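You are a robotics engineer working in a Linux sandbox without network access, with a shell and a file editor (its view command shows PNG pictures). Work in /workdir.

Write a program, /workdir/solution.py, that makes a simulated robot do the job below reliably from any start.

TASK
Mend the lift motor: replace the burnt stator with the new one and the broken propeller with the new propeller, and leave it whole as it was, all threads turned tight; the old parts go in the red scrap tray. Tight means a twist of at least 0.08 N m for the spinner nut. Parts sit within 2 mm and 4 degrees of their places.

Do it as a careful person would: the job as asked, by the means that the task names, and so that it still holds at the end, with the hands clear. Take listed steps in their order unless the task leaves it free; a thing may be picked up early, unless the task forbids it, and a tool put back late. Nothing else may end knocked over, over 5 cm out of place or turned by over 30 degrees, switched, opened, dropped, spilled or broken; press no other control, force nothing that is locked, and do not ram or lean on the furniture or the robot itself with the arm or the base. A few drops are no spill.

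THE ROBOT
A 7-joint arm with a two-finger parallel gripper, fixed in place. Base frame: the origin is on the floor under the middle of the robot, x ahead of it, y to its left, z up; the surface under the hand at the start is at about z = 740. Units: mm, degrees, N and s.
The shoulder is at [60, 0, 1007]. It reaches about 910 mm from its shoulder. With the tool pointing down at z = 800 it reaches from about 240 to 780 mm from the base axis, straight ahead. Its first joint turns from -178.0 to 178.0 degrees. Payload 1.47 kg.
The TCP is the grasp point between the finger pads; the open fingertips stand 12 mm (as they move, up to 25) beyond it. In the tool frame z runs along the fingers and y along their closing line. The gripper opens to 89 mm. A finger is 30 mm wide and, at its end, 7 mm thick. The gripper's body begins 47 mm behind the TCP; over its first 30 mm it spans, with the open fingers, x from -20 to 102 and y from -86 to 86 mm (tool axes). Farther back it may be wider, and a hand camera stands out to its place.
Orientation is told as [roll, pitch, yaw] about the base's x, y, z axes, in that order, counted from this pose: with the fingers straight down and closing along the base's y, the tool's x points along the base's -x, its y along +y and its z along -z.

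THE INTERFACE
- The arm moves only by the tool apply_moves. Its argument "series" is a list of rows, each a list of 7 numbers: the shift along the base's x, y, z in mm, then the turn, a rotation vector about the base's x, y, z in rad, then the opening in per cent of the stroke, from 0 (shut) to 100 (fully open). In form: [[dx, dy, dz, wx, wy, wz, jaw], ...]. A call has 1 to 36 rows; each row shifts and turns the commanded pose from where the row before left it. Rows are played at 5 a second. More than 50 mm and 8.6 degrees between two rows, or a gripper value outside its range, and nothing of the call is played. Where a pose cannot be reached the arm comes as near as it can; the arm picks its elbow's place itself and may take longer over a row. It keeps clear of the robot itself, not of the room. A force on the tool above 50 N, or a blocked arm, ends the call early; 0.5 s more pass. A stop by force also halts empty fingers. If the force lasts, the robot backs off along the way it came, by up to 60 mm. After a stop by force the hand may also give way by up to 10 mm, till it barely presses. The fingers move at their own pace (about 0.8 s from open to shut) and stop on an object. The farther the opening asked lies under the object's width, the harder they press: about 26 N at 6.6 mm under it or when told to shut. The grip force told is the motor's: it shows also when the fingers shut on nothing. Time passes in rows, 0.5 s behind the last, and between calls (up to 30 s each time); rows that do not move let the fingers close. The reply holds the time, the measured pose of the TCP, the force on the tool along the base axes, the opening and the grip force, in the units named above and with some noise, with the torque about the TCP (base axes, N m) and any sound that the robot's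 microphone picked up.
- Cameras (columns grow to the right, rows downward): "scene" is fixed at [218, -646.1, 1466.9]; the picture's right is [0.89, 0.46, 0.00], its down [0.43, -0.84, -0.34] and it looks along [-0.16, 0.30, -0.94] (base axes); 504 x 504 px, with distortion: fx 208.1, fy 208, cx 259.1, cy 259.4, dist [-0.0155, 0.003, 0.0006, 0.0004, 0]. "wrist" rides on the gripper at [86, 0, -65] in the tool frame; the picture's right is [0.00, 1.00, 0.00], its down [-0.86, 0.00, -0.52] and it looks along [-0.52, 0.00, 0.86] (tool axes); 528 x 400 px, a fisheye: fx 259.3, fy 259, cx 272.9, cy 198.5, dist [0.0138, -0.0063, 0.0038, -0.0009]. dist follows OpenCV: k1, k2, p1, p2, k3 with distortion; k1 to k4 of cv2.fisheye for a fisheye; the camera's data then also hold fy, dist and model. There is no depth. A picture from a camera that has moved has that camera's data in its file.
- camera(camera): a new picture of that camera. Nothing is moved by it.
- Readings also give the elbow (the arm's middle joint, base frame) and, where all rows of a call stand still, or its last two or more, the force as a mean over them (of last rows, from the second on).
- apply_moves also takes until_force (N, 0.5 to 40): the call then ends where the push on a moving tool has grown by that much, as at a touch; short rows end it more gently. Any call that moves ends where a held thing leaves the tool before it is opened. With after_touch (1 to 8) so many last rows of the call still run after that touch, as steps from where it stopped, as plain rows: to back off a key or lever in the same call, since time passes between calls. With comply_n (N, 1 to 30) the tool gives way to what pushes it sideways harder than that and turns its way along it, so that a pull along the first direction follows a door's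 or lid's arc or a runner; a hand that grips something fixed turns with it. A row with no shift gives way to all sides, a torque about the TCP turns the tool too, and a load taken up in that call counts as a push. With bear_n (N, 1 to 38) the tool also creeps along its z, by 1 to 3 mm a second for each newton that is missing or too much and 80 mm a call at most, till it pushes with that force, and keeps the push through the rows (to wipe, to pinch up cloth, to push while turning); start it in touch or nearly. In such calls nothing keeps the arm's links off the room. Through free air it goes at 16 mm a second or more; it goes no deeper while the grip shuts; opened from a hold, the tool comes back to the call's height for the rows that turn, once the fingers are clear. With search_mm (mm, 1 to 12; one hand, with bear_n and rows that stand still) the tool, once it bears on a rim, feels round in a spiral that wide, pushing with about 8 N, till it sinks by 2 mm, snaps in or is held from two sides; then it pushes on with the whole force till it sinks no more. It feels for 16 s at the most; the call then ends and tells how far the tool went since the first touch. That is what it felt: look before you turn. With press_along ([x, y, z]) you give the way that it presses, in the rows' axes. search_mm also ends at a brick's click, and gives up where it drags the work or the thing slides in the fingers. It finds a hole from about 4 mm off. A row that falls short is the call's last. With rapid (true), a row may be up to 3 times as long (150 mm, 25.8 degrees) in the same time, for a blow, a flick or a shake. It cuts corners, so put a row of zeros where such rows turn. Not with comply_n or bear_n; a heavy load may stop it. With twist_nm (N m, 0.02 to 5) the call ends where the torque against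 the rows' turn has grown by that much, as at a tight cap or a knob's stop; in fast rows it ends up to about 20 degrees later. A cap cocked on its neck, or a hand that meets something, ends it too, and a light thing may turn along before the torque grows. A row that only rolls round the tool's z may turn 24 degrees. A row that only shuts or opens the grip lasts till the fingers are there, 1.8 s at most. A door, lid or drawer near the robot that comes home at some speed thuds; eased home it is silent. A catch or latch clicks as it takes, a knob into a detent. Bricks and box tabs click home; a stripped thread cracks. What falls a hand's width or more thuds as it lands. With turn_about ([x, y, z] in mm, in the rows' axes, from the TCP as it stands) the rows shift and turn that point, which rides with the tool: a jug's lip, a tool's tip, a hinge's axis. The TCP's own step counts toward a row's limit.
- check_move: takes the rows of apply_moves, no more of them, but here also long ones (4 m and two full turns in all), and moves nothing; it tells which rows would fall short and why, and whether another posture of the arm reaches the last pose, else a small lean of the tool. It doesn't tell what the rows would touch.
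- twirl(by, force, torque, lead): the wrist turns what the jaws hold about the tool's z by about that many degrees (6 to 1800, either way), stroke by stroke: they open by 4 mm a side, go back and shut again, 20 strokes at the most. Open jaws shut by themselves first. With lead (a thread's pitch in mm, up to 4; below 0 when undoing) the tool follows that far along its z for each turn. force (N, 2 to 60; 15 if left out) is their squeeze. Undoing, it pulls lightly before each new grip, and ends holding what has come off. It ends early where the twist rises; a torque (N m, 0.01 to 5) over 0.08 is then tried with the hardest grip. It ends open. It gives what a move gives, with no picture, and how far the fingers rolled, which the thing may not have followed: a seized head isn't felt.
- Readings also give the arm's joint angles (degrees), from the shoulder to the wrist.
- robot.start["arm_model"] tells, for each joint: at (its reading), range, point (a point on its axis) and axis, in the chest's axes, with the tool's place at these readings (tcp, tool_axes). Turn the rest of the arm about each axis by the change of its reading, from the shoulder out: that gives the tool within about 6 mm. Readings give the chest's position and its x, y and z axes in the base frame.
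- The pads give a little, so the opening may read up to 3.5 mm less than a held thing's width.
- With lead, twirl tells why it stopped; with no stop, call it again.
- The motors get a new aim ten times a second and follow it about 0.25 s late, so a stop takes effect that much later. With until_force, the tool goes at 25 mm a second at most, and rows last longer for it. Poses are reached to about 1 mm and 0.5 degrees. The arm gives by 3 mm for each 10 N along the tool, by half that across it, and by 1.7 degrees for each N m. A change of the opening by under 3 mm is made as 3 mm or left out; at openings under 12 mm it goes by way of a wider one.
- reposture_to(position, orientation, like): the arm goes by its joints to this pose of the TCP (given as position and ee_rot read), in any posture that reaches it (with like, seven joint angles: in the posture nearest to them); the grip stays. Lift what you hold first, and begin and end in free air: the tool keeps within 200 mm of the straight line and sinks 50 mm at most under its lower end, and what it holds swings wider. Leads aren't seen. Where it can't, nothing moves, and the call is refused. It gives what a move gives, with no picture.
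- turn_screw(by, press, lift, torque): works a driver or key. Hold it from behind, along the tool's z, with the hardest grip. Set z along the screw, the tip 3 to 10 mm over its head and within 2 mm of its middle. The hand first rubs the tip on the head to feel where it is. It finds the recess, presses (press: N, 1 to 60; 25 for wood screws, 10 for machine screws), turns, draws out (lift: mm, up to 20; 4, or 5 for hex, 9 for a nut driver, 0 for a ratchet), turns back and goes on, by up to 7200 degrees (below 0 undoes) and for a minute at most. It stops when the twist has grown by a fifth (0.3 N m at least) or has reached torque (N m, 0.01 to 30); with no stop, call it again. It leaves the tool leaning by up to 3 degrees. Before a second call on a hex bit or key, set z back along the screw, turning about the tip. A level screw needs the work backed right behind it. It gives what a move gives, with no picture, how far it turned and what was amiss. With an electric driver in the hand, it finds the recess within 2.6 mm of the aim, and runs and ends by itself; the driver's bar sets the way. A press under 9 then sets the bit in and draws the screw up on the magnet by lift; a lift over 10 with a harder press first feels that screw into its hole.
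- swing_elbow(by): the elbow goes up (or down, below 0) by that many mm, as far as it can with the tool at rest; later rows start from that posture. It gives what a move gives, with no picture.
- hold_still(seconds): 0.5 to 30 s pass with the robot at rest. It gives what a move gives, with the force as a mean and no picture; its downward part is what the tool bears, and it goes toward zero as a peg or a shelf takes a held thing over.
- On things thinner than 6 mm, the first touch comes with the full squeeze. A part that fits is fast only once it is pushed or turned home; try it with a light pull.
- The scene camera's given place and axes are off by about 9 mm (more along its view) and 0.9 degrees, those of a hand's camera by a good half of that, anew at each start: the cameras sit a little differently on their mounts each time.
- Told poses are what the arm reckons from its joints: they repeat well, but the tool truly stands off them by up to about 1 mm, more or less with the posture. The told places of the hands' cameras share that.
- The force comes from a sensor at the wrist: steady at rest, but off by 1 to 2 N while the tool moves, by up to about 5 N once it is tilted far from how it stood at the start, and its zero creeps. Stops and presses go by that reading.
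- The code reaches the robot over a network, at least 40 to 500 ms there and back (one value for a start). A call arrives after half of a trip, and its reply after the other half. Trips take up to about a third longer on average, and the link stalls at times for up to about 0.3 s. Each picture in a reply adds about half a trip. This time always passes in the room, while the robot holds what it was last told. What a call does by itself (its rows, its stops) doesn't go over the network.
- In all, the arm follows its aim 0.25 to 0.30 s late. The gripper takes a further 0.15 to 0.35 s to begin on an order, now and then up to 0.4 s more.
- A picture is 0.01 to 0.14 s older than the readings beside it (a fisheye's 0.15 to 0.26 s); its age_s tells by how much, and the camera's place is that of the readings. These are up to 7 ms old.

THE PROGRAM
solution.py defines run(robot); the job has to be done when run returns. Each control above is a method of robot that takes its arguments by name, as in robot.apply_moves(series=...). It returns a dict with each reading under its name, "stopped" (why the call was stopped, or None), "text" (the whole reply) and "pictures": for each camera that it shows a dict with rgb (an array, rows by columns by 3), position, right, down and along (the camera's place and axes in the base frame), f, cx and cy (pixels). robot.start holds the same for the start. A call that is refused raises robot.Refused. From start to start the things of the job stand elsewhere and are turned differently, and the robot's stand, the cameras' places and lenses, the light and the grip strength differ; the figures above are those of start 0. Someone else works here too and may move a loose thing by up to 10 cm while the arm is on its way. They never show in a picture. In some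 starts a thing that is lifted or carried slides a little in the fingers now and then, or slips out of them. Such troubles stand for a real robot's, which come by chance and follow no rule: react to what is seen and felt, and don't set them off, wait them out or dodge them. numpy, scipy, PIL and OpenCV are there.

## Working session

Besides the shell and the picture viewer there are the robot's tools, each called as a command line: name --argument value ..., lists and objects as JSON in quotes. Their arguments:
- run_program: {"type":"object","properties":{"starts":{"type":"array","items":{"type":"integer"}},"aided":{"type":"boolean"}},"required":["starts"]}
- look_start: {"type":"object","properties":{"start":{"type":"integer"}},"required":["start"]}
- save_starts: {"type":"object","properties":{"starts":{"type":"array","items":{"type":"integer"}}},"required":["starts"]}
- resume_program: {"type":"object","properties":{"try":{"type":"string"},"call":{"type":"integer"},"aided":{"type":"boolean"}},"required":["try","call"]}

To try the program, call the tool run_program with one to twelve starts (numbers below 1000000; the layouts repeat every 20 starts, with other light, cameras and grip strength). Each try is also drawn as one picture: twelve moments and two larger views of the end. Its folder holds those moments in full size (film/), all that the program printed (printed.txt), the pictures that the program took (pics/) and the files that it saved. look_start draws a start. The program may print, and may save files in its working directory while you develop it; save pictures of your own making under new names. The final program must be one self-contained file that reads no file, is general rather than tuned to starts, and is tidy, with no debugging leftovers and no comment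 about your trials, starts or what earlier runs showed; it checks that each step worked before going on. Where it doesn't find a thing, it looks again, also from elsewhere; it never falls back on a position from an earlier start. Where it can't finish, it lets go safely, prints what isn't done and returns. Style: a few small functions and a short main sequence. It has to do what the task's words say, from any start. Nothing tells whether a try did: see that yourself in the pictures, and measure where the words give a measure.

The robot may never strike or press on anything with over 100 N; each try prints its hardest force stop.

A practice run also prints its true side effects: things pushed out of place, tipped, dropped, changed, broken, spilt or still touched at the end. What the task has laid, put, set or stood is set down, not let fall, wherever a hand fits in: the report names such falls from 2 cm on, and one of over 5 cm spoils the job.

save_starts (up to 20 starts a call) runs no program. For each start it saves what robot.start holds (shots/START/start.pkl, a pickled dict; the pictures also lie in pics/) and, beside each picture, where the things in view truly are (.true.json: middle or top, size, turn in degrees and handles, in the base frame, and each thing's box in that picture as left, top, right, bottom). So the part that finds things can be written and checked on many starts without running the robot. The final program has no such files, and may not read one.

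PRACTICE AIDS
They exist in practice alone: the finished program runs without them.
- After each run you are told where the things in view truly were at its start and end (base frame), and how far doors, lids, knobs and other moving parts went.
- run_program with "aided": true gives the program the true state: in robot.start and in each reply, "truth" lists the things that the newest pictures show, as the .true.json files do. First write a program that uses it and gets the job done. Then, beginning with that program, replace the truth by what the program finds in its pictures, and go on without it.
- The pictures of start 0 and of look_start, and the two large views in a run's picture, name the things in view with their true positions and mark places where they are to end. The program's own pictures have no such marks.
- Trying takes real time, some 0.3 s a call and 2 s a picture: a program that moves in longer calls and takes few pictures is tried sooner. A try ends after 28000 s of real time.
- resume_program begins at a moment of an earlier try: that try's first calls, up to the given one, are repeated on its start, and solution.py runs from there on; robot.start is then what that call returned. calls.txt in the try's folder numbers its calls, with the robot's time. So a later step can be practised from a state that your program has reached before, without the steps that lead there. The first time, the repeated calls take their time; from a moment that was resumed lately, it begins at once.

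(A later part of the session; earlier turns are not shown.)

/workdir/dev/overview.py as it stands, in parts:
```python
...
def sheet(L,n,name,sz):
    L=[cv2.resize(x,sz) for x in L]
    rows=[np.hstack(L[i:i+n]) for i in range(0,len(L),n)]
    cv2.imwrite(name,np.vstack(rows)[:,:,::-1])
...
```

View /workdir/view/wrists.png

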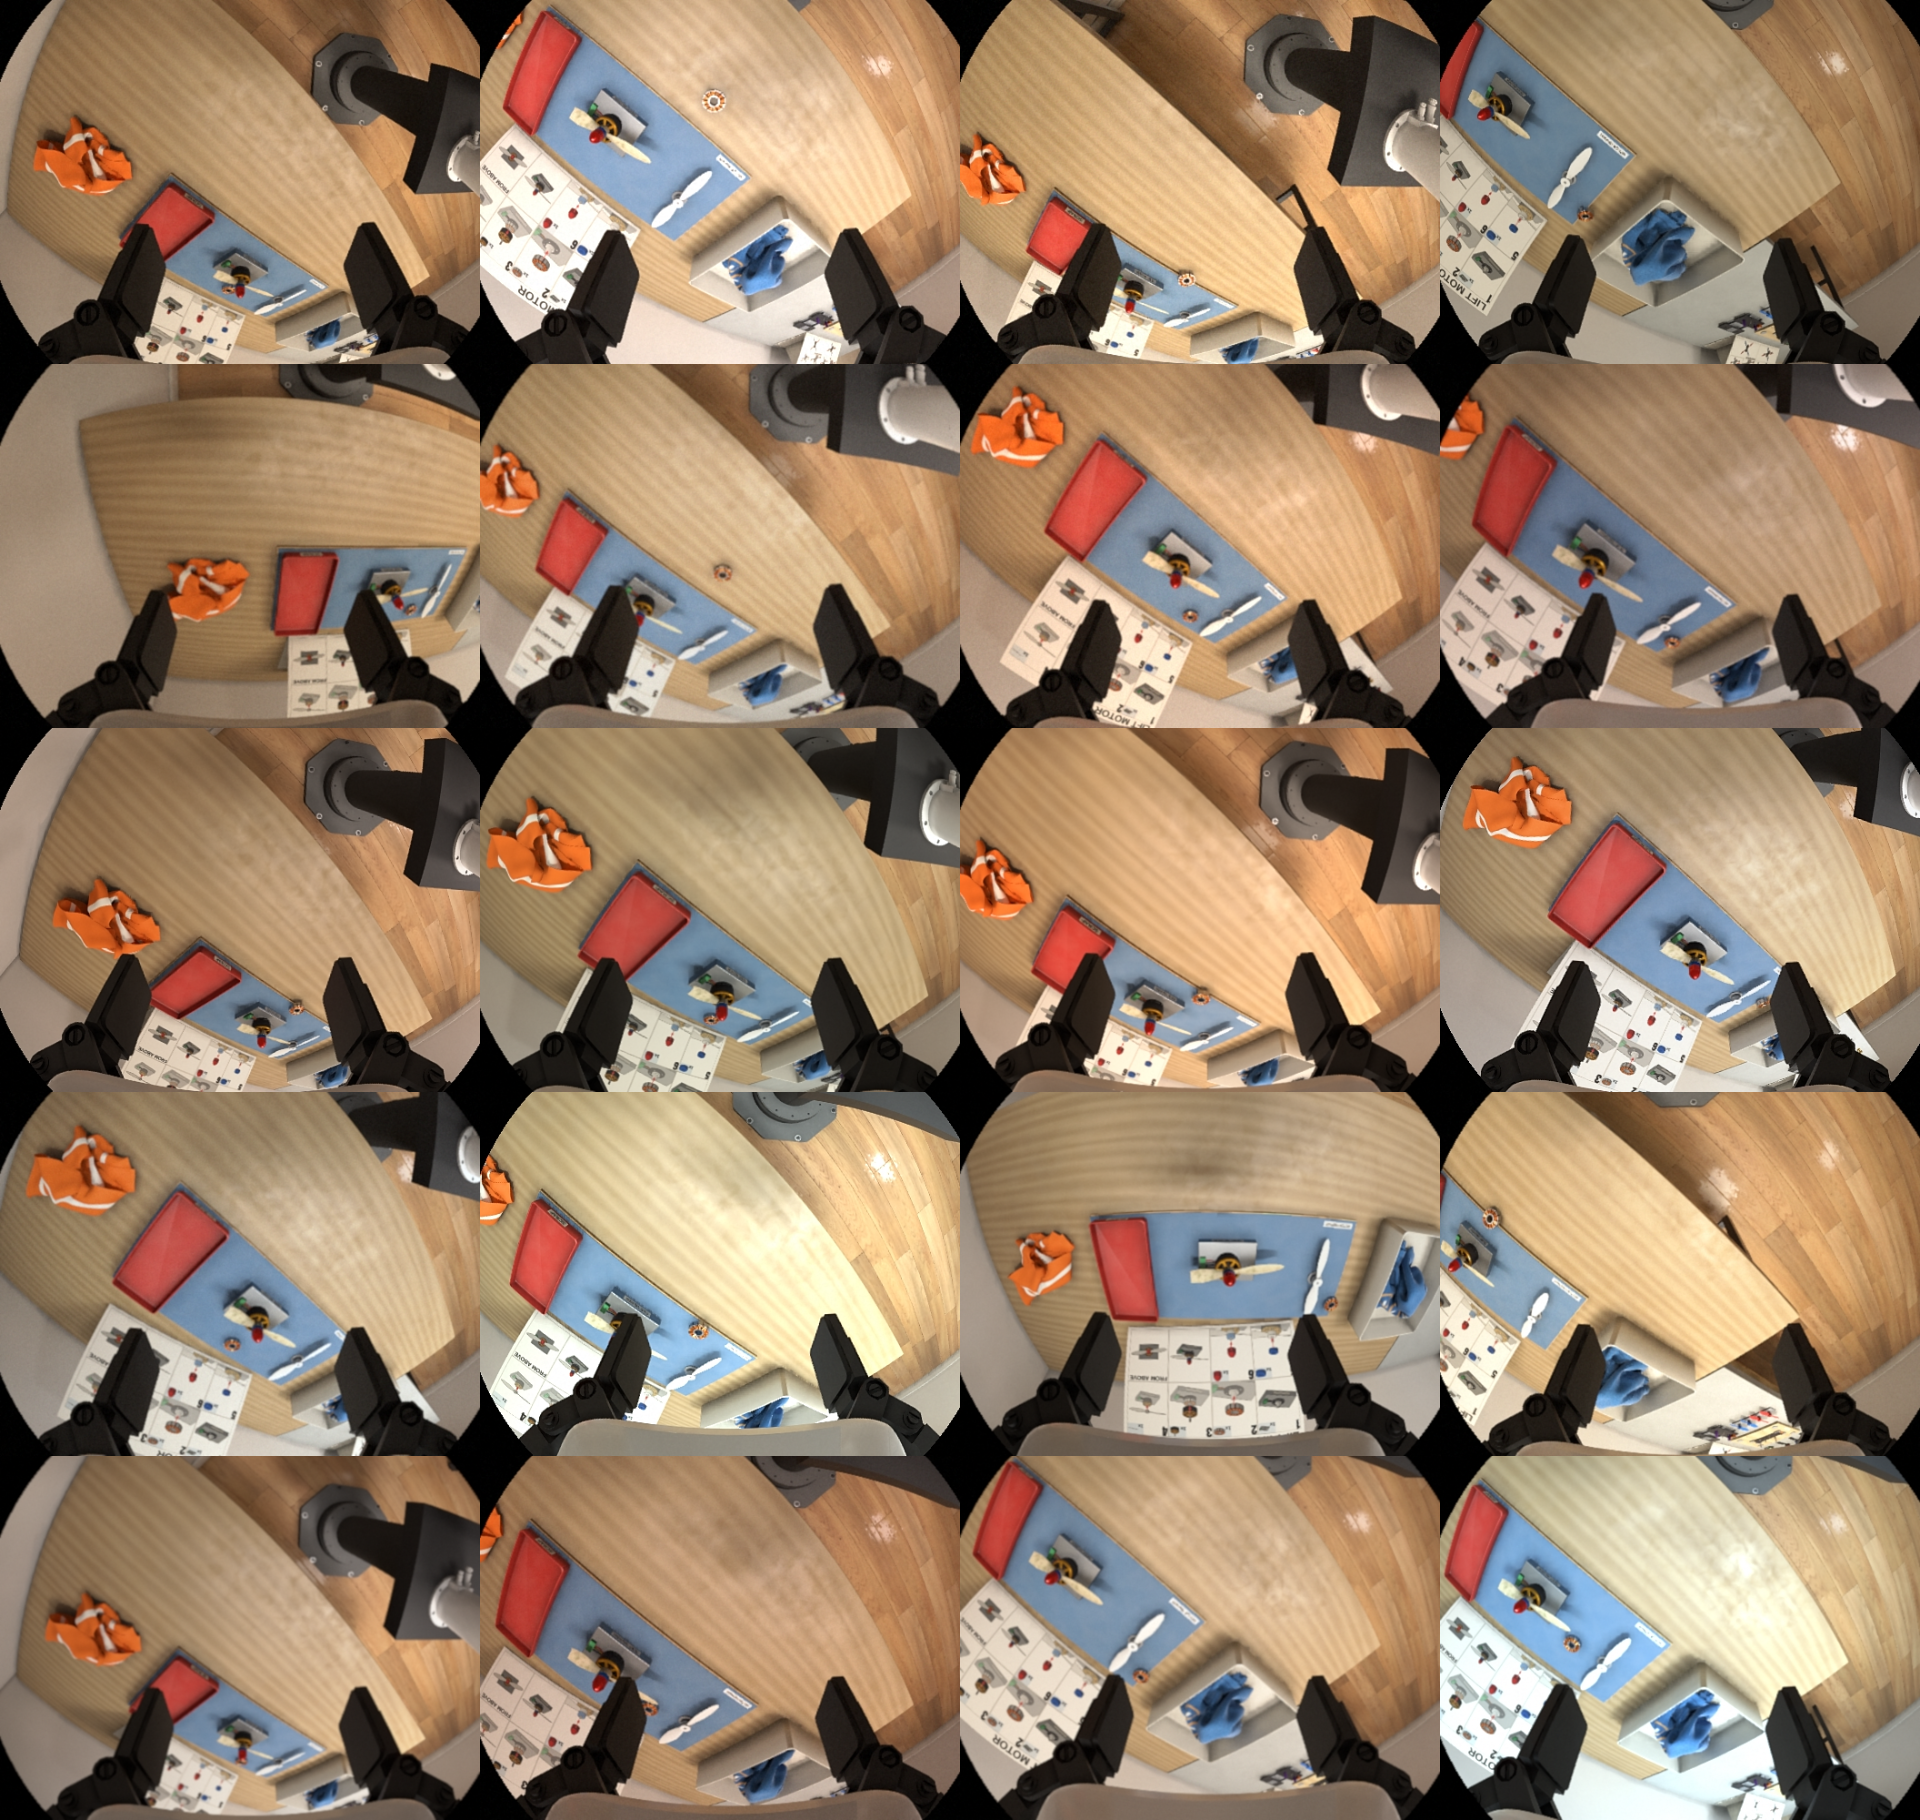

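View /workdir/view/scenes.png

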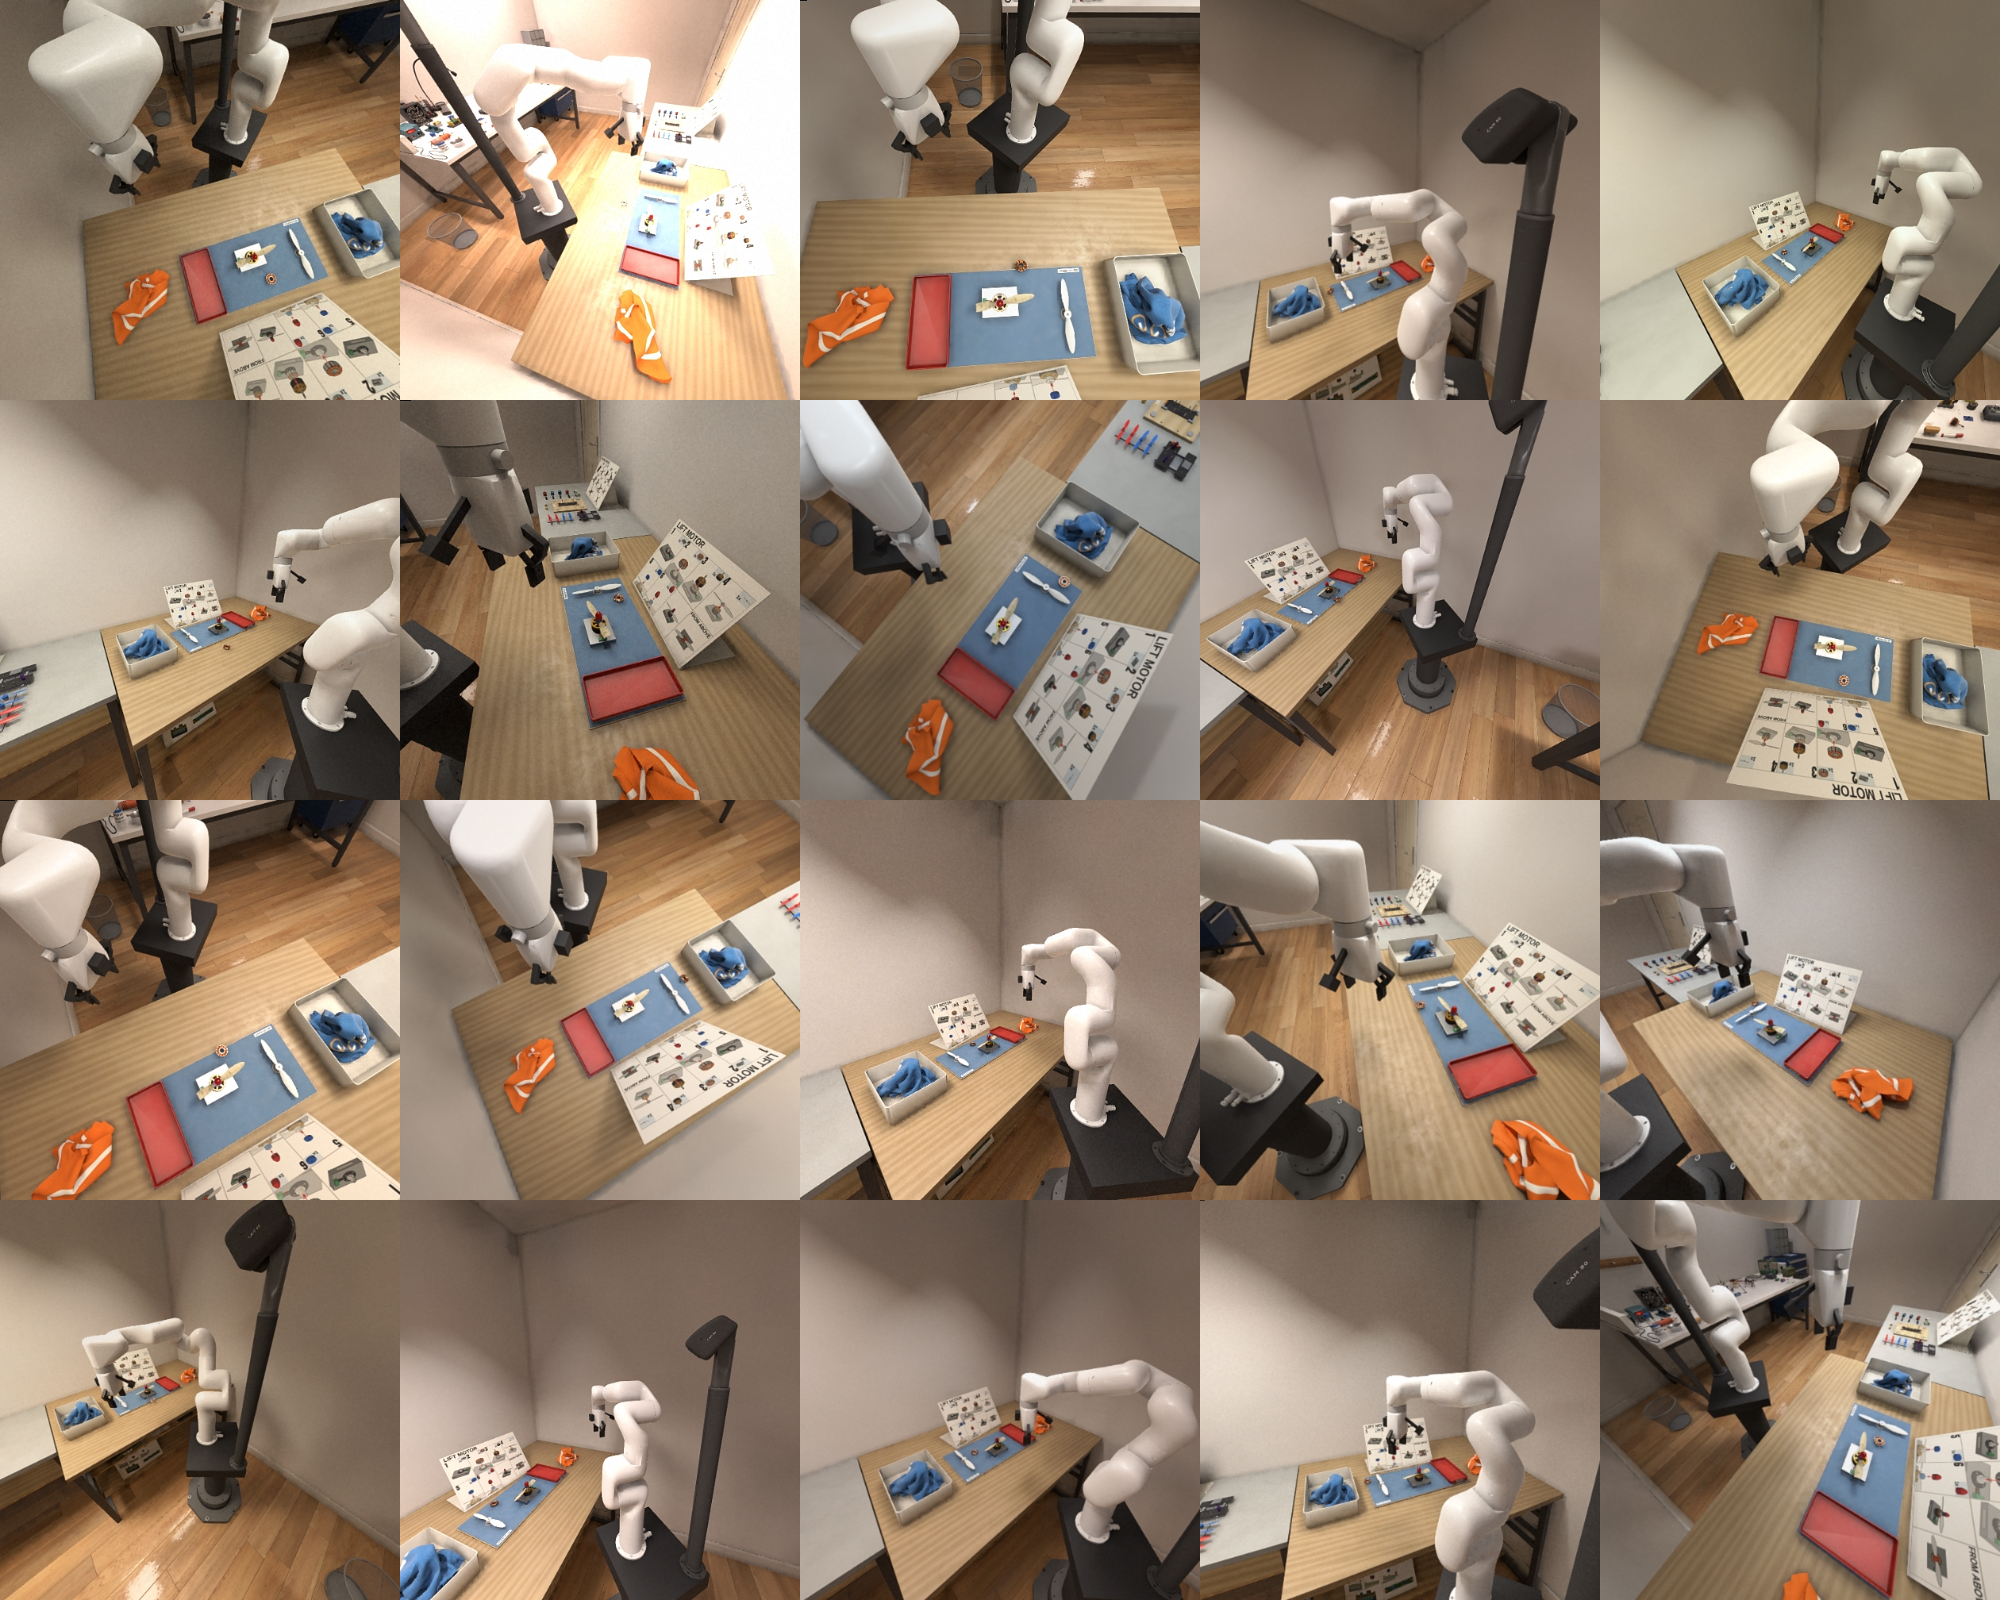

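```bash
cd /workdir; cat > dev/base.py <<'E'
import numpy as np, cv2, pickle, json
from scipy.spatial.transform import Rotation as Rot
R0 = np.diag([-1.0, 1.0, -1.0])
def Rz(d): return Rot.from_euler('z', d, degrees=True).as_matrix()
def Ry(d): return Rot.from_euler('y', d, degrees=True).as_matrix()
def Rx(d): return Rot.from_euler('x', d, degrees=True).as_matrix()
class Arm:
    def __init__(s, robot):
        s.r = robot; s.last = robot.start; s.jaw = robot.start['finger_gap']/0.889
        s.jaw = min(100, s.jaw); s.truth = {}; s.take(robot.start)
    def take(s, rep):
        if 'position' in rep: s.last = rep
        for t in rep.get('truth', []) or []: s.truth[t['name']] = t
        return rep
    @property
    def p(s): return np.array(s.last['position'], float)
    @property
    def R(s): return Rot.from_euler('xyz', s.last['ee_rot'], degrees=True).as_matrix()
    def go(s, p=None, R=None, jaw=None, step=40, settle=1, **kw):
        d = np.zeros(3) if p is None else np.array(p, float) - s.p
        w = np.zeros(3) if R is None else Rot.from_matrix(R @ s.R.T).as_rotvec()
        if jaw is not None: s.jaw = jaw
        n = int(max(1, np.ceil(np.linalg.norm(d)/step), np.ceil(np.degrees(np.linalg.norm(w))/8)))
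        rows = [[*(d/n), *(w/n), s.jaw]]*n + [[0]*6+[s.jaw]]*settle
        while rows:
            rep = s.take(s.r.apply_moves(series=[[float(x) for x in r] for r in rows[:36]], **kw)); rows = rows[36:]
            if rep['stopped']: print('STOPPED', rep['stopped']); break
        return rep
    def rel(s, d, **kw): return s.go(s.p + np.array(d, float), **kw)
    def show(s, tag=''):
        l = s.last
        print(tag, 't', l['time_s'], 'p', l['position'], 'r', l['ee_rot'], 'F', l['contact_force'], 'T', l['ft_torque'], 'gap', l['finger_gap'], 'gf', l['grasp_force'], l['stopped'])
    def pic(s, cam='wrist'):
        return s.take(s.r.camera(camera=cam))['pictures'][cam]
E
cat > dev/e1.py <<'E'
def run(robot):
    a = Arm(robot)
    print(a.truth)
    m = np.array(a.truth['motor bell']['centre']); yaw = a.truth['motor bell']['yaw'] + 90
    B = Rz(yaw)
    def lookat(target, dist, az, pitch):
        R = Rz(yaw + az) @ Ry(pitch)
        T = R @ R0
        along = T @ np.array([-0.52, 0, 0.86])
        p = target - along*dist - T @ np.array([86, 0, -65.])
        print(robot.check_move(series=[[*(p-a.p), *Rot.from_matrix(R @ a.R.T).as_rotvec(), 100]])['text'])
        rep = a.go(p, R, settle=2)
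        print(rep['text']); print(rep.keys(), rep['pictures'].keys())
        a.pic()
    lookat(m + B @ [230, 0, 80], 260, 0, -15)
    lookat(m + B @ [230, 80, 100], 200, 0, -15)
    lookat(m + B @ [230, -80, 100], 200, 0, -15)
    lookat(m, 190, 0, 0)
    lookat(m, 180, 0, 31)
    lookat(m, 180, 0, -35)
    lookat(m, 190, 0, 0)
    lookat(m, 190, 60, 0)
    lookat(m, 180, 60, -30)
    lookat(m, 190, 0, 0)
    lookat(m, 190, -80, 0)
    lookat(m, 180, -80, -30)
    lookat(m, 220, 0, 0)
    s = np.array(a.truth['new stator']['centre'])
    lookat(s, 200, 0, 0)
    lookat(s, 160, 0, 0)
    s = np.array(a.truth['new propeller']['centre'])
    lookat(s, 160, 0, 0)
    lookat(s, 170, 0, -30)
E
cat dev/base.py dev/e1.py > solution.py
```

```text
(no output)
```

run_program --starts '[6]' --aided true

```text
start 6: the program ran to its end; ended at 39 s after 51 calls; force stops 0; side effects: none; picture: runs/003_start6/film.png
truly, at the start (base frame, mm): new stator middle [611.0, -386.0, 756.0], turned -90.0 degrees; new propeller middle [610.0, -291.0, 766.0], turned 135.0 degrees; propeller collar middle [436.0, -401.0, 816.0], turned -135.0 degrees; motor bell middle [436.0, -401.0, 802.0], turned -135.0 degrees; spinner nut middle [436.0, -401.0, 833.0], turned -135.0 degrees; burnt stator middle [436.0, -401.0, 785.0], turned -135.0 degrees; broken propeller middle [445.0, -389.0, 806.0], turned -127.0 degrees; lift scrap top [314.0, -573.0, 753.0], turned -135.0 degrees; motor test block middle [436.0, -401.0, 771.0], turned -135.0 degrees; red scrap tray middle [314.0, -573.0, 761.0], turned -135.0 degrees; blue project board middle [461.0, -426.0, 756.0], turned -135.0 degrees
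truly, at the end (base frame, mm): new stator middle [611.0, -386.0, 756.0], turned -90.0 degrees; new propeller middle [610.0, -291.0, 766.0], turned 135.0 degrees; propeller collar middle [436.0, -401.0, 816.0], turned -135.0 degrees; motor bell middle [436.0, -401.0, 802.0], turned -135.0 degrees; spinner nut middle [436.0, -401.0, 833.0], turned -135.0 degrees; broken propeller middle [445.0, -389.0, 806.0], turned -127.0 degrees; lift scrap top [314.0, -573.0, 753.0], turned -135.0 degrees; motor test block middle [436.0, -401.0, 771.0], turned -135.0 degrees; blue project board middle [461.0, -426.0, 756.0], turned -135.0 degrees; blue club t-shirt middle [791.0, -117.0, 779.0], its own corners (two of the hem, then the upper outer ends) [[851.0, -64.0, 746.0], [810.0, -130.0, 745.0], [709.0, -59.0, 745.0], [885.0, -126.0, 747.0]], the middle of its top edge [688.0, -145.0, 746.0], 17% lying open; shirt tub middle [790.0, -104.0, 782.0], turned 135.0 degrees; lift motor leaflet middle [656.0, -599.0, 873.0], turned -137.0 degrees; red scrap tray middle [314.0, -573.0, 761.0], turned -135.0 degrees
eys(['stopped', 'text', 'time_s', 'position', 'ee_rot', 'contact_force', 'mean force', 'ft_torque', 'finger_gap', 'grasp_force', 'joint angles', 'elbow', "joints allow a turn about the tool's z of", 'chest position', 'chest axes', 'truth', 'pictures']) dict_keys([])
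every row is in reach
time_s: 35.5
position: [613.2, -387.9, 829.0]
ee_rot: [-0.2, 0.1, -44.9]
contact_force: [0.0, -0.1, 0.2]
mean force: [0.21, -0.15, -0.03]
ft_torque: [0.01, -0.01, 0.0]
finger_gap: 88.8
grasp_force: 0.0
joint angles: [-1.7, 91.2, -104.6, 61.2, 98.0, 102.2, 163.0]
elbow: [351.9, -60.0, 1013.9]
joints allow a turn about the tool's z of: [10.0, -340.0]
chest position: [-0.1, 0.1, 1007.1]
chest axes: [[1.0, 0.0, 0.0], [0.0, 1.0, 0.0], [0.0, 0.0, 1.0]]
dict_keys(['stopped', 'text', 'time_s', 'position', 'ee_rot', 'contact_force', 'mean force', 'ft_torque', 'finger_gap', 'grasp_force', 'joint angles', 'elbow', "joints allow a turn about the tool's z of", 'chest position', 'chest axes', 'truth', 'pictures']) dict_keys([])
every row is in reach
time_s: 37.3
position: [611.2, -293.5, 837.8]
ee_rot: [0.1, -0.3, -44.9]
contact_force: [0.2, 0.4, 0.0]
mean force: [-0.17, 0.88, 0.4]
ft_torque: [-0.06, 0.02, 0.0]
finger_gap: 88.8
grasp_force: 0.1
joint angles: [16.6, 94.2, -106.6, 81.2, 97.2, 105.5, 162.0]
elbow: [355.1, 36.0, 1001.0]
joints allow a turn about the tool's z of: [10.0, -340.0]
chest position: [-0.1, 0.1, 1007.1]
chest axes: [[1.0, 0.0, 0.0], [0.0, 1.0, 0.0], [0.0, 0.0, 1.0]]
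dict_keys(['stopped', 'text', 'time_s', 'position', 'ee_rot', 'contact_force', 'mean force', 'ft_torque', 'finger_gap', 'grasp_force', 'joint angles', 'elbow', "joints allow a turn about the tool's z of", 'chest position', 'chest axes', 'truth', 'pictures']) dict_keys([])
every row is in reach
time_s: 39.2
position: [580.3, -260.4, 835.1]
ee_rot: [0.2, -29.7, -45.3]
contact_force: [0.3, -0.1, 0.7]
mean force: [0.3, -0.13, 0.76]
ft_torque: [0.06, 0.08, -0.01]
finger_gap: 88.8
grasp_force: 0.1
joint angles: [49.1, 99.7, -96.0, 120.5, 108.3, 73.2, 154.0]
elbow: [289.1, 185.0, 963.1]
joints allow a turn about the tool's z of: [20.0, -330.0]
chest position: [-0.1, 0.1, 1007.1]
chest axes: [[1.0, 0.0, 0.0], [0.0, 1.0, 0.0], [0.0, 0.0, 1.0]]
dict_keys(['stopped', 'text', 'time_s', 'position', 'ee_rot', 'contact_force', 'mean force', 'ft_torque', 'finger_gap', 'grasp_force', 'joint angles', 'elbow', "joints allow a turn about the tool's z of", 'chest position', 'chest axes', 'truth', 'pictures']) dict_keys([])
```

```bash
cd /workdir; ls runs/003_start6 runs/003_start6/*/; cat runs/003_start6/calls.txt | head -20; grep -E "position: |joint angles|allow|reach|ee_rot" runs/003_start6/printed.txt | grep -v chest | head -90; head -c 2500 runs/003_start6/printed.txt
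```

```text
runs/003_start6:
calls.txt
film
film.png
pics
printed.txt
solution.py

runs/003_start6/film/:
00_0s.png
01_7s.png
02_7s.png
03_14s.png
04_20s.png
05_20s.png
06_25s.png
07_25s.png
08_32s.png
09_37s.png
10_37s.png
11_39s.png

runs/003_start6/pics/:
000_scene.json
000_scene.png
000_wrist.json
000_wrist.png
003_wrist.json
003_wrist.png
006_wrist.json
006_wrist.png
010_wrist.json
010_wrist.png
013_wrist.json
013_wrist.png
016_wrist.json
016_wrist.png
020_wrist.json
020_wrist.png
023_wrist.json
023_wrist.png
027_wrist.json
027_wrist.png
030_wrist.json
030_wrist.png
033_wrist.json
033_wrist.png
037_wrist.json
037_wrist.png
040_wrist.json
040_wrist.png
044_wrist.json
044_wrist.png
047_wrist.json
047_wrist.png
050_wrist.json
050_wrist.png
054_wrist.json
054_wrist.png
057_wrist.json
057_wrist.png
1 0.1 s check_move
2 2.9 s apply_moves
3 2.9 s camera
4 3.0 s check_move
5 4.6 s apply_moves
6 4.7 s camera
7 4.8 s check_move
8 6.6 s apply_moves
9 6.7 s camera
10 6.8 s check_move
11 9.0 s apply_moves
12 9.1 s camera
13 9.2 s check_move
14 10.7 s apply_moves
15 10.8 s camera
16 10.9 s check_move
17 13.9 s apply_moves
18 14.1 s camera
19 14.2 s check_move
20 17.2 s apply_moves
every row is in reach
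position: [535.6, -501.2, 1022.8]
ee_rot: [-0.1, -14.9, -45.1]
joint angles: [-40.7, 33.2, -9.1, 67.0, 6.0, 65.3, 175.7]
joints allow a turn about the tool's z of: [0.0, -360.0]
every row is in reach
position: [623.2, -475.1, 1000.8]
ee_rot: [-0.1, -15.3, -45.0]
joint angles: [-25.0, 51.4, -35.1, 45.6, 27.8, 73.6, 175.6]
joints allow a turn about the tool's z of: [0.0, -360.0]
every row is in reach
position: [510.1, -588.3, 1000.1]
ee_rot: [0.1, -14.7, -44.9]
joint angles: [-41.4, 54.2, -32.9, 39.2, 30.5, 77.3, 163.0]
joints allow a turn about the tool's z of: [10.0, -350.0]
every row is in reach
position: [426.5, -391.7, 900.8]
ee_rot: [0.1, -0.1, -44.8]
joint angles: [-9.3, 21.2, -42.0, 107.1, 16.6, 57.9, 166.4]
joints allow a turn about the tool's z of: [30.0, -350.0]
would fall short: row 1 (row 1: the arm is stretched; short by 5.0 mm and 3.0 degrees; no clear posture reaches the last pose from here; it does with the tool turned by [-11.0, -11.0, 0.0] degrees about the base axes)
position: [459.8, -426.9, 882.6]
ee_rot: [-0.3, 28.5, -45.4]
joint angles: [-40.5, 69.1, -28.8, 23.9, 23.0, 117.9, 172.7]
out of reach, approached as far as the arm can: row 4 (row 4: joint 7 at its end (1 is at the shoulder); short by 5.0 mm and 2.0 degrees)
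joints allow a turn about the tool's z of: [0.0, -360.0]
every row is in reach
position: [395.7, -358.8, 872.8]
ee_rot: [-0.1, -35.1, -44.6]
joint angles: [-14.8, 3.4, -21.7, 143.5, 67.5, -4.0, 119.9]
joints allow a turn about the tool's z of: [60.0, -360.0]
every row is in reach
position: [427.4, -392.1, 900.0]
ee_rot: [-0.2, 0.1, -45.0]
joint angles: [12.5, 40.3, -73.2, 104.6, 41.6, 68.2, 150.6]
joints allow a turn about the tool's z of: [30.0, -350.0]
every row is in reach
position: [422.7, -403.9, 900.3]
ee_rot: [0.2, 0.1, 15.0]
joint angles: [3.9, 32.0, -61.8, 104.0, 31.4, 63.5, 95.9]
joints allow a turn about the tool's z of: [90.0, -290.0]
every row is in reach
position: [386.8, -414.1, 875.3]
ee_rot: [-0.3, -29.9, 14.9]
joint angles: [-13.6, 21.9, -52.2, 117.8, 58.4, 57.9, 65.2]
joints allow a turn about the tool's z of: [110.0, -240.0]
every row is in reach
position: [426.4, -391.5, 900.9]
ee_rot: [0.3, -0.1, -45.0]
joint angles: [10.9, 36.4, -69.9, 105.4, 38.0, 65.9, 152.7]
joints allow a turn about the tool's z of: [30.0, -350.0]
would fall short: row 1 (row 1: joint 7 at its end (1 is at the shoulder); short by 9.0 mm and 40.0 degrees; another posture of the arm reaches the last pose)
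position: [434.6, -392.0, 900.4]
ee_rot: [0.1, 0.2, -85.4]
joint angles: [9.4, 92.0, -112.1, 99.5, 88.4, 112.3, 175.3]
out of reach, approached as far as the arm can: row 6 (row 6: joint 7 at its end (1 is at the shoulder); short by 1.0 mm and 3.0 degrees)
joints allow a turn about the tool's z of: [0.0, -350.0]
would fall short: row 1 (row 1: joint 7 at its end (1 is at the shoulder); short by 50.0 mm and 49.0 degrees; another posture of the arm reaches the last pose)
position: [435.6, -391.3, 900.4]
ee_rot: [0.1, 0.2, -85.4]
joint angles: [9.4, 92.0, -112.1, 99.5, 88.4, 112.3, 175.4]
out of reach, approached as far as the arm can: row 1 (row 1: joint 7 at its end (1 is at the shoulder); short by 7.0 mm and 7.0 degrees)
joints allow a turn about the tool's z of: [0.0, -350.0]
every row is in reach
position: [415.4, -381.4, 926.6]
ee_rot: [0.3, -0.2, -45.1]
joint angles: [11.0, 89.9, -114.3, 102.7, 84.6, 113.7, 132.2]
joints allow a turn about the tool's z of: [40.0, -310.0]
every row is in reach
position: [598.8, -372.8, 863.0]
ee_rot: [-0.2, 0.1, -45.0]
joint angles: [2.3, 90.1, -107.7, 67.7, 96.7, 106.4, 160.4]
joints allow a turn about the tool's z of: [10.0, -340.0]
every row is in reach
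position: [613.2, -387.9, 829.0]
ee_rot: [-0.2, 0.1, -44.9]
joint angles: [-1.7, 91.2, -104.6, 61.2, 98.0, 102.2, 163.0]
joints allow a turn about the tool's z of: [10.0, -340.0]
every row is in reach
position: [611.2, -293.5, 837.8]
ee_rot: [0.1, -0.3, -44.9]
joint angles: [16.6, 94.2, -106.6, 81.2, 97.2, 105.5, 162.0]
joints allow a turn about the tool's z of: [10.0, -340.0]
every row is in reach
position: [580.3, -260.4, 835.1]
ee_rot: [0.2, -29.7, -45.3]
joint angles: [49.1, 99.7, -96.0, 120.5, 108.3, 73.2, 154.0]
joints allow a turn about the tool's z of: [20.0, -330.0]
{'new stator': {'name': 'new stator', 'centre': [611.0, -386.0, 756.0], 'size': [40.0, 40.0, 14.0], 'yaw': -90.0, 'tilt': 0, 'foot_top_z': [749.0, 763.0]}, 'new propeller': {'name': 'new propeller', 'centre': [610.0, -291.0, 766.0], 'size': [202.0, 24.0, 11.0], 'yaw': 135.0, 'tilt': 0, 'foot_top_z': [761.0, 772.0]}, 'propeller collar': {'name': 'propeller collar', 'centre': [436.0, -401.0, 816.0], 'size': [22.0, 22.0, 8.0], 'yaw': -135.0, 'tilt': 0, 'foot_top_z': [812.0, 820.0]}, 'motor bell': {'name': 'motor bell', 'centre': [436.0, -401.0, 802.0], 'size': [48.0, 48.0, 52.0], 'yaw': -135.0, 'tilt': 0, 'foot_top_z': [776.0, 828.0]}, 'spinner nut': {'name': 'spinner nut', 'centre': [436.0, -401.0, 833.0], 'size': [21.0, 21.0, 25.0], 'yaw': -135.0, 'tilt': 0, 'foot_top_z': [820.0, 845.0]}, 'burnt stator': {'name': 'burnt stator', 'centre': [436.0, -401.0, 785.0], 'size': [40.0, 40.0, 14.0], 'yaw': -135.0, 'tilt': 0, 'foot_top_z': [778.0, 792.0]}, 'broken propeller': {'name': 'broken propeller', 'centre': [445.0, -389.0, 806.0], 'size': [172.0, 24.0, 11.0], 'yaw': -127.0, 'tilt': 0, 'foot_top_z': [801.0, 812.0]}, 'lift scrap': {'name': 'lift scrap', 'top': [314.0, -573.0, 753.0], 'size': [109.0, 239.0],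 'yaw': -135.0}, 'motor test block': {'name': 'motor test block', 'centre': [436.0, -401.0, 771.0], 'size': [110.0, 84.0, 44.0], 'yaw': -135.0, 'tilt': 0, 'foot_top_z': [749.0, 793.0]}, 'red scrap tray': {'name': 'red scrap tray', 'centre': [314.0, -573.0, 761.0], 'size': [115.0, 245.0, 24.0], 'yaw': -135.0, 'tilt': 0, 'foot_top_z': [749.0, 773.0]}, 'blue project board': {'name': 'blue project board', 'centre': [461.0, -426.0, 756.0], 'size': [550.0, 260.0, 33.0], 'yaw': -135.0, 'tilt': 0, 'foot_top_z': [740.0, 773.0]}}
every row is in reach
time_s: 2.9
position: [535.6, -501.2, 1022.8]
ee_rot: [-0.1, -14.9, -45.1]
contact_force: [0.2, -0.4, 0.5]
mean force: [0.13, -0.74, 0.39]
ft_torque: [0.08, 0.03, 0.01]
finger_gap: 88.8
grasp_force: 0.1
joint angles: [-40.7, 33.2, -9.1, 67.0, 6.0, 65.3, 175.7]
elbow: [209.0, -138.9, 1223.9]
joints allow a turn about the tool's z of: [0.0, -360.0]
chest position: [-0.1, 0.1, 1007.1]
chest axes: [[1.0, 0.0, 0.0], [0.0, 1.0, 0.0], [0.0, 0.0, 1.0]]
dict_keys(['stopped', 'text', 'time_s', 'position', 'ee_rot', 'contact_force', 'mean force', 'ft_torque', 'finger_gap', 'grasp_force', 'joint angles', 'elbow', "joints allow a turn about the tool's z of", 'chest position', 'chest axes', 'truth', 'pictures']) dict_keys([])
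every row i
```

View /workdir/runs/003_start6/film.png

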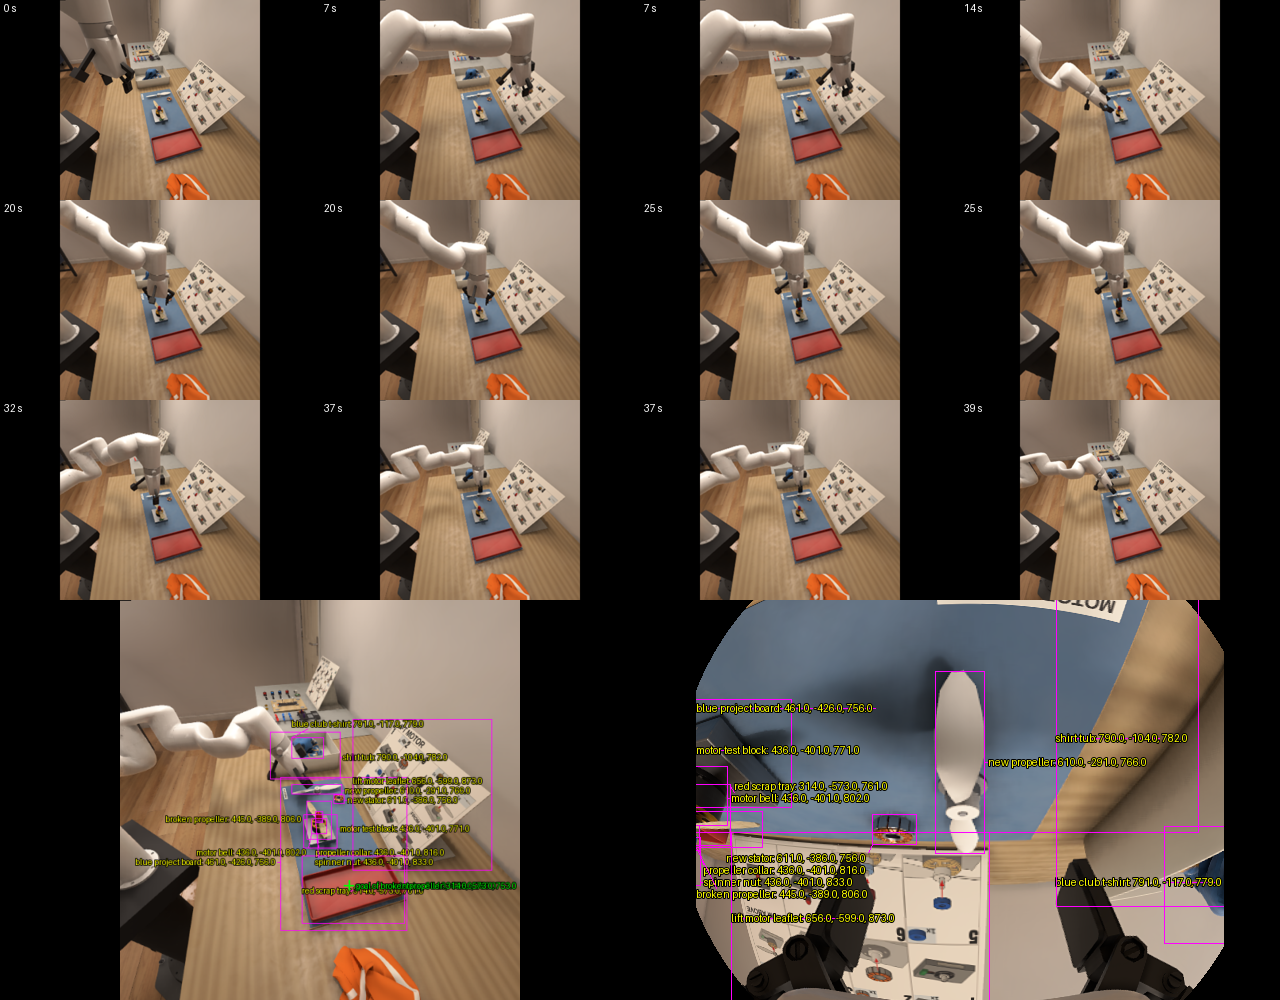

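```bash
cd /workdir; cat > dev/sheet.py <<'E'
import sys, cv2, numpy as np, glob, os
# usage: sheet.py out cols scale rot180 crop(x0,y0,x1,y1|-) files...
out, cols, sc, rot, crop = sys.argv[1], int(sys.argv[2]), float(sys.argv[3]), int(sys.argv[4]), sys.argv[5]
L=[]
for f in sys.argv[6:]:
    im=cv2.imread(f)
    if crop!='-':
        x0,y0,x1,y1=map(int,crop.split(',')); im=im[y0:y1,x0:x1]
    if rot: im=im[::-1,::-1]
    im=cv2.resize(im,None,fx=sc,fy=sc,interpolation=cv2.INTER_CUBIC)
    cv2.putText(im,'/'.join(f.split('/')[-3::2]),(5,15),0,0.5,(0,255,255),1)
    L.append(im)
while len(L)%cols: L.append(np.zeros_like(L[0]))
cv2.imwrite(out,np.vstack([np.hstack(L[i:i+cols]) for i in range(0,len(L),cols)]))
E
P=runs/003_start6/pics; python3 dev/sheet.py view/a.png 2 1.9 1 - $P/003_wrist.png $P/006_wrist.png $P/010_wrist.png
python3 dev/sheet.py view/b.png 3 3.2 1 180,100,370,300 $P/013_wrist.png $P/016_wrist.png $P/020_wrist.png $P/030_wrist.png $P/050_wrist.png $P/054_wrist.png
```

```text
(no output)
```

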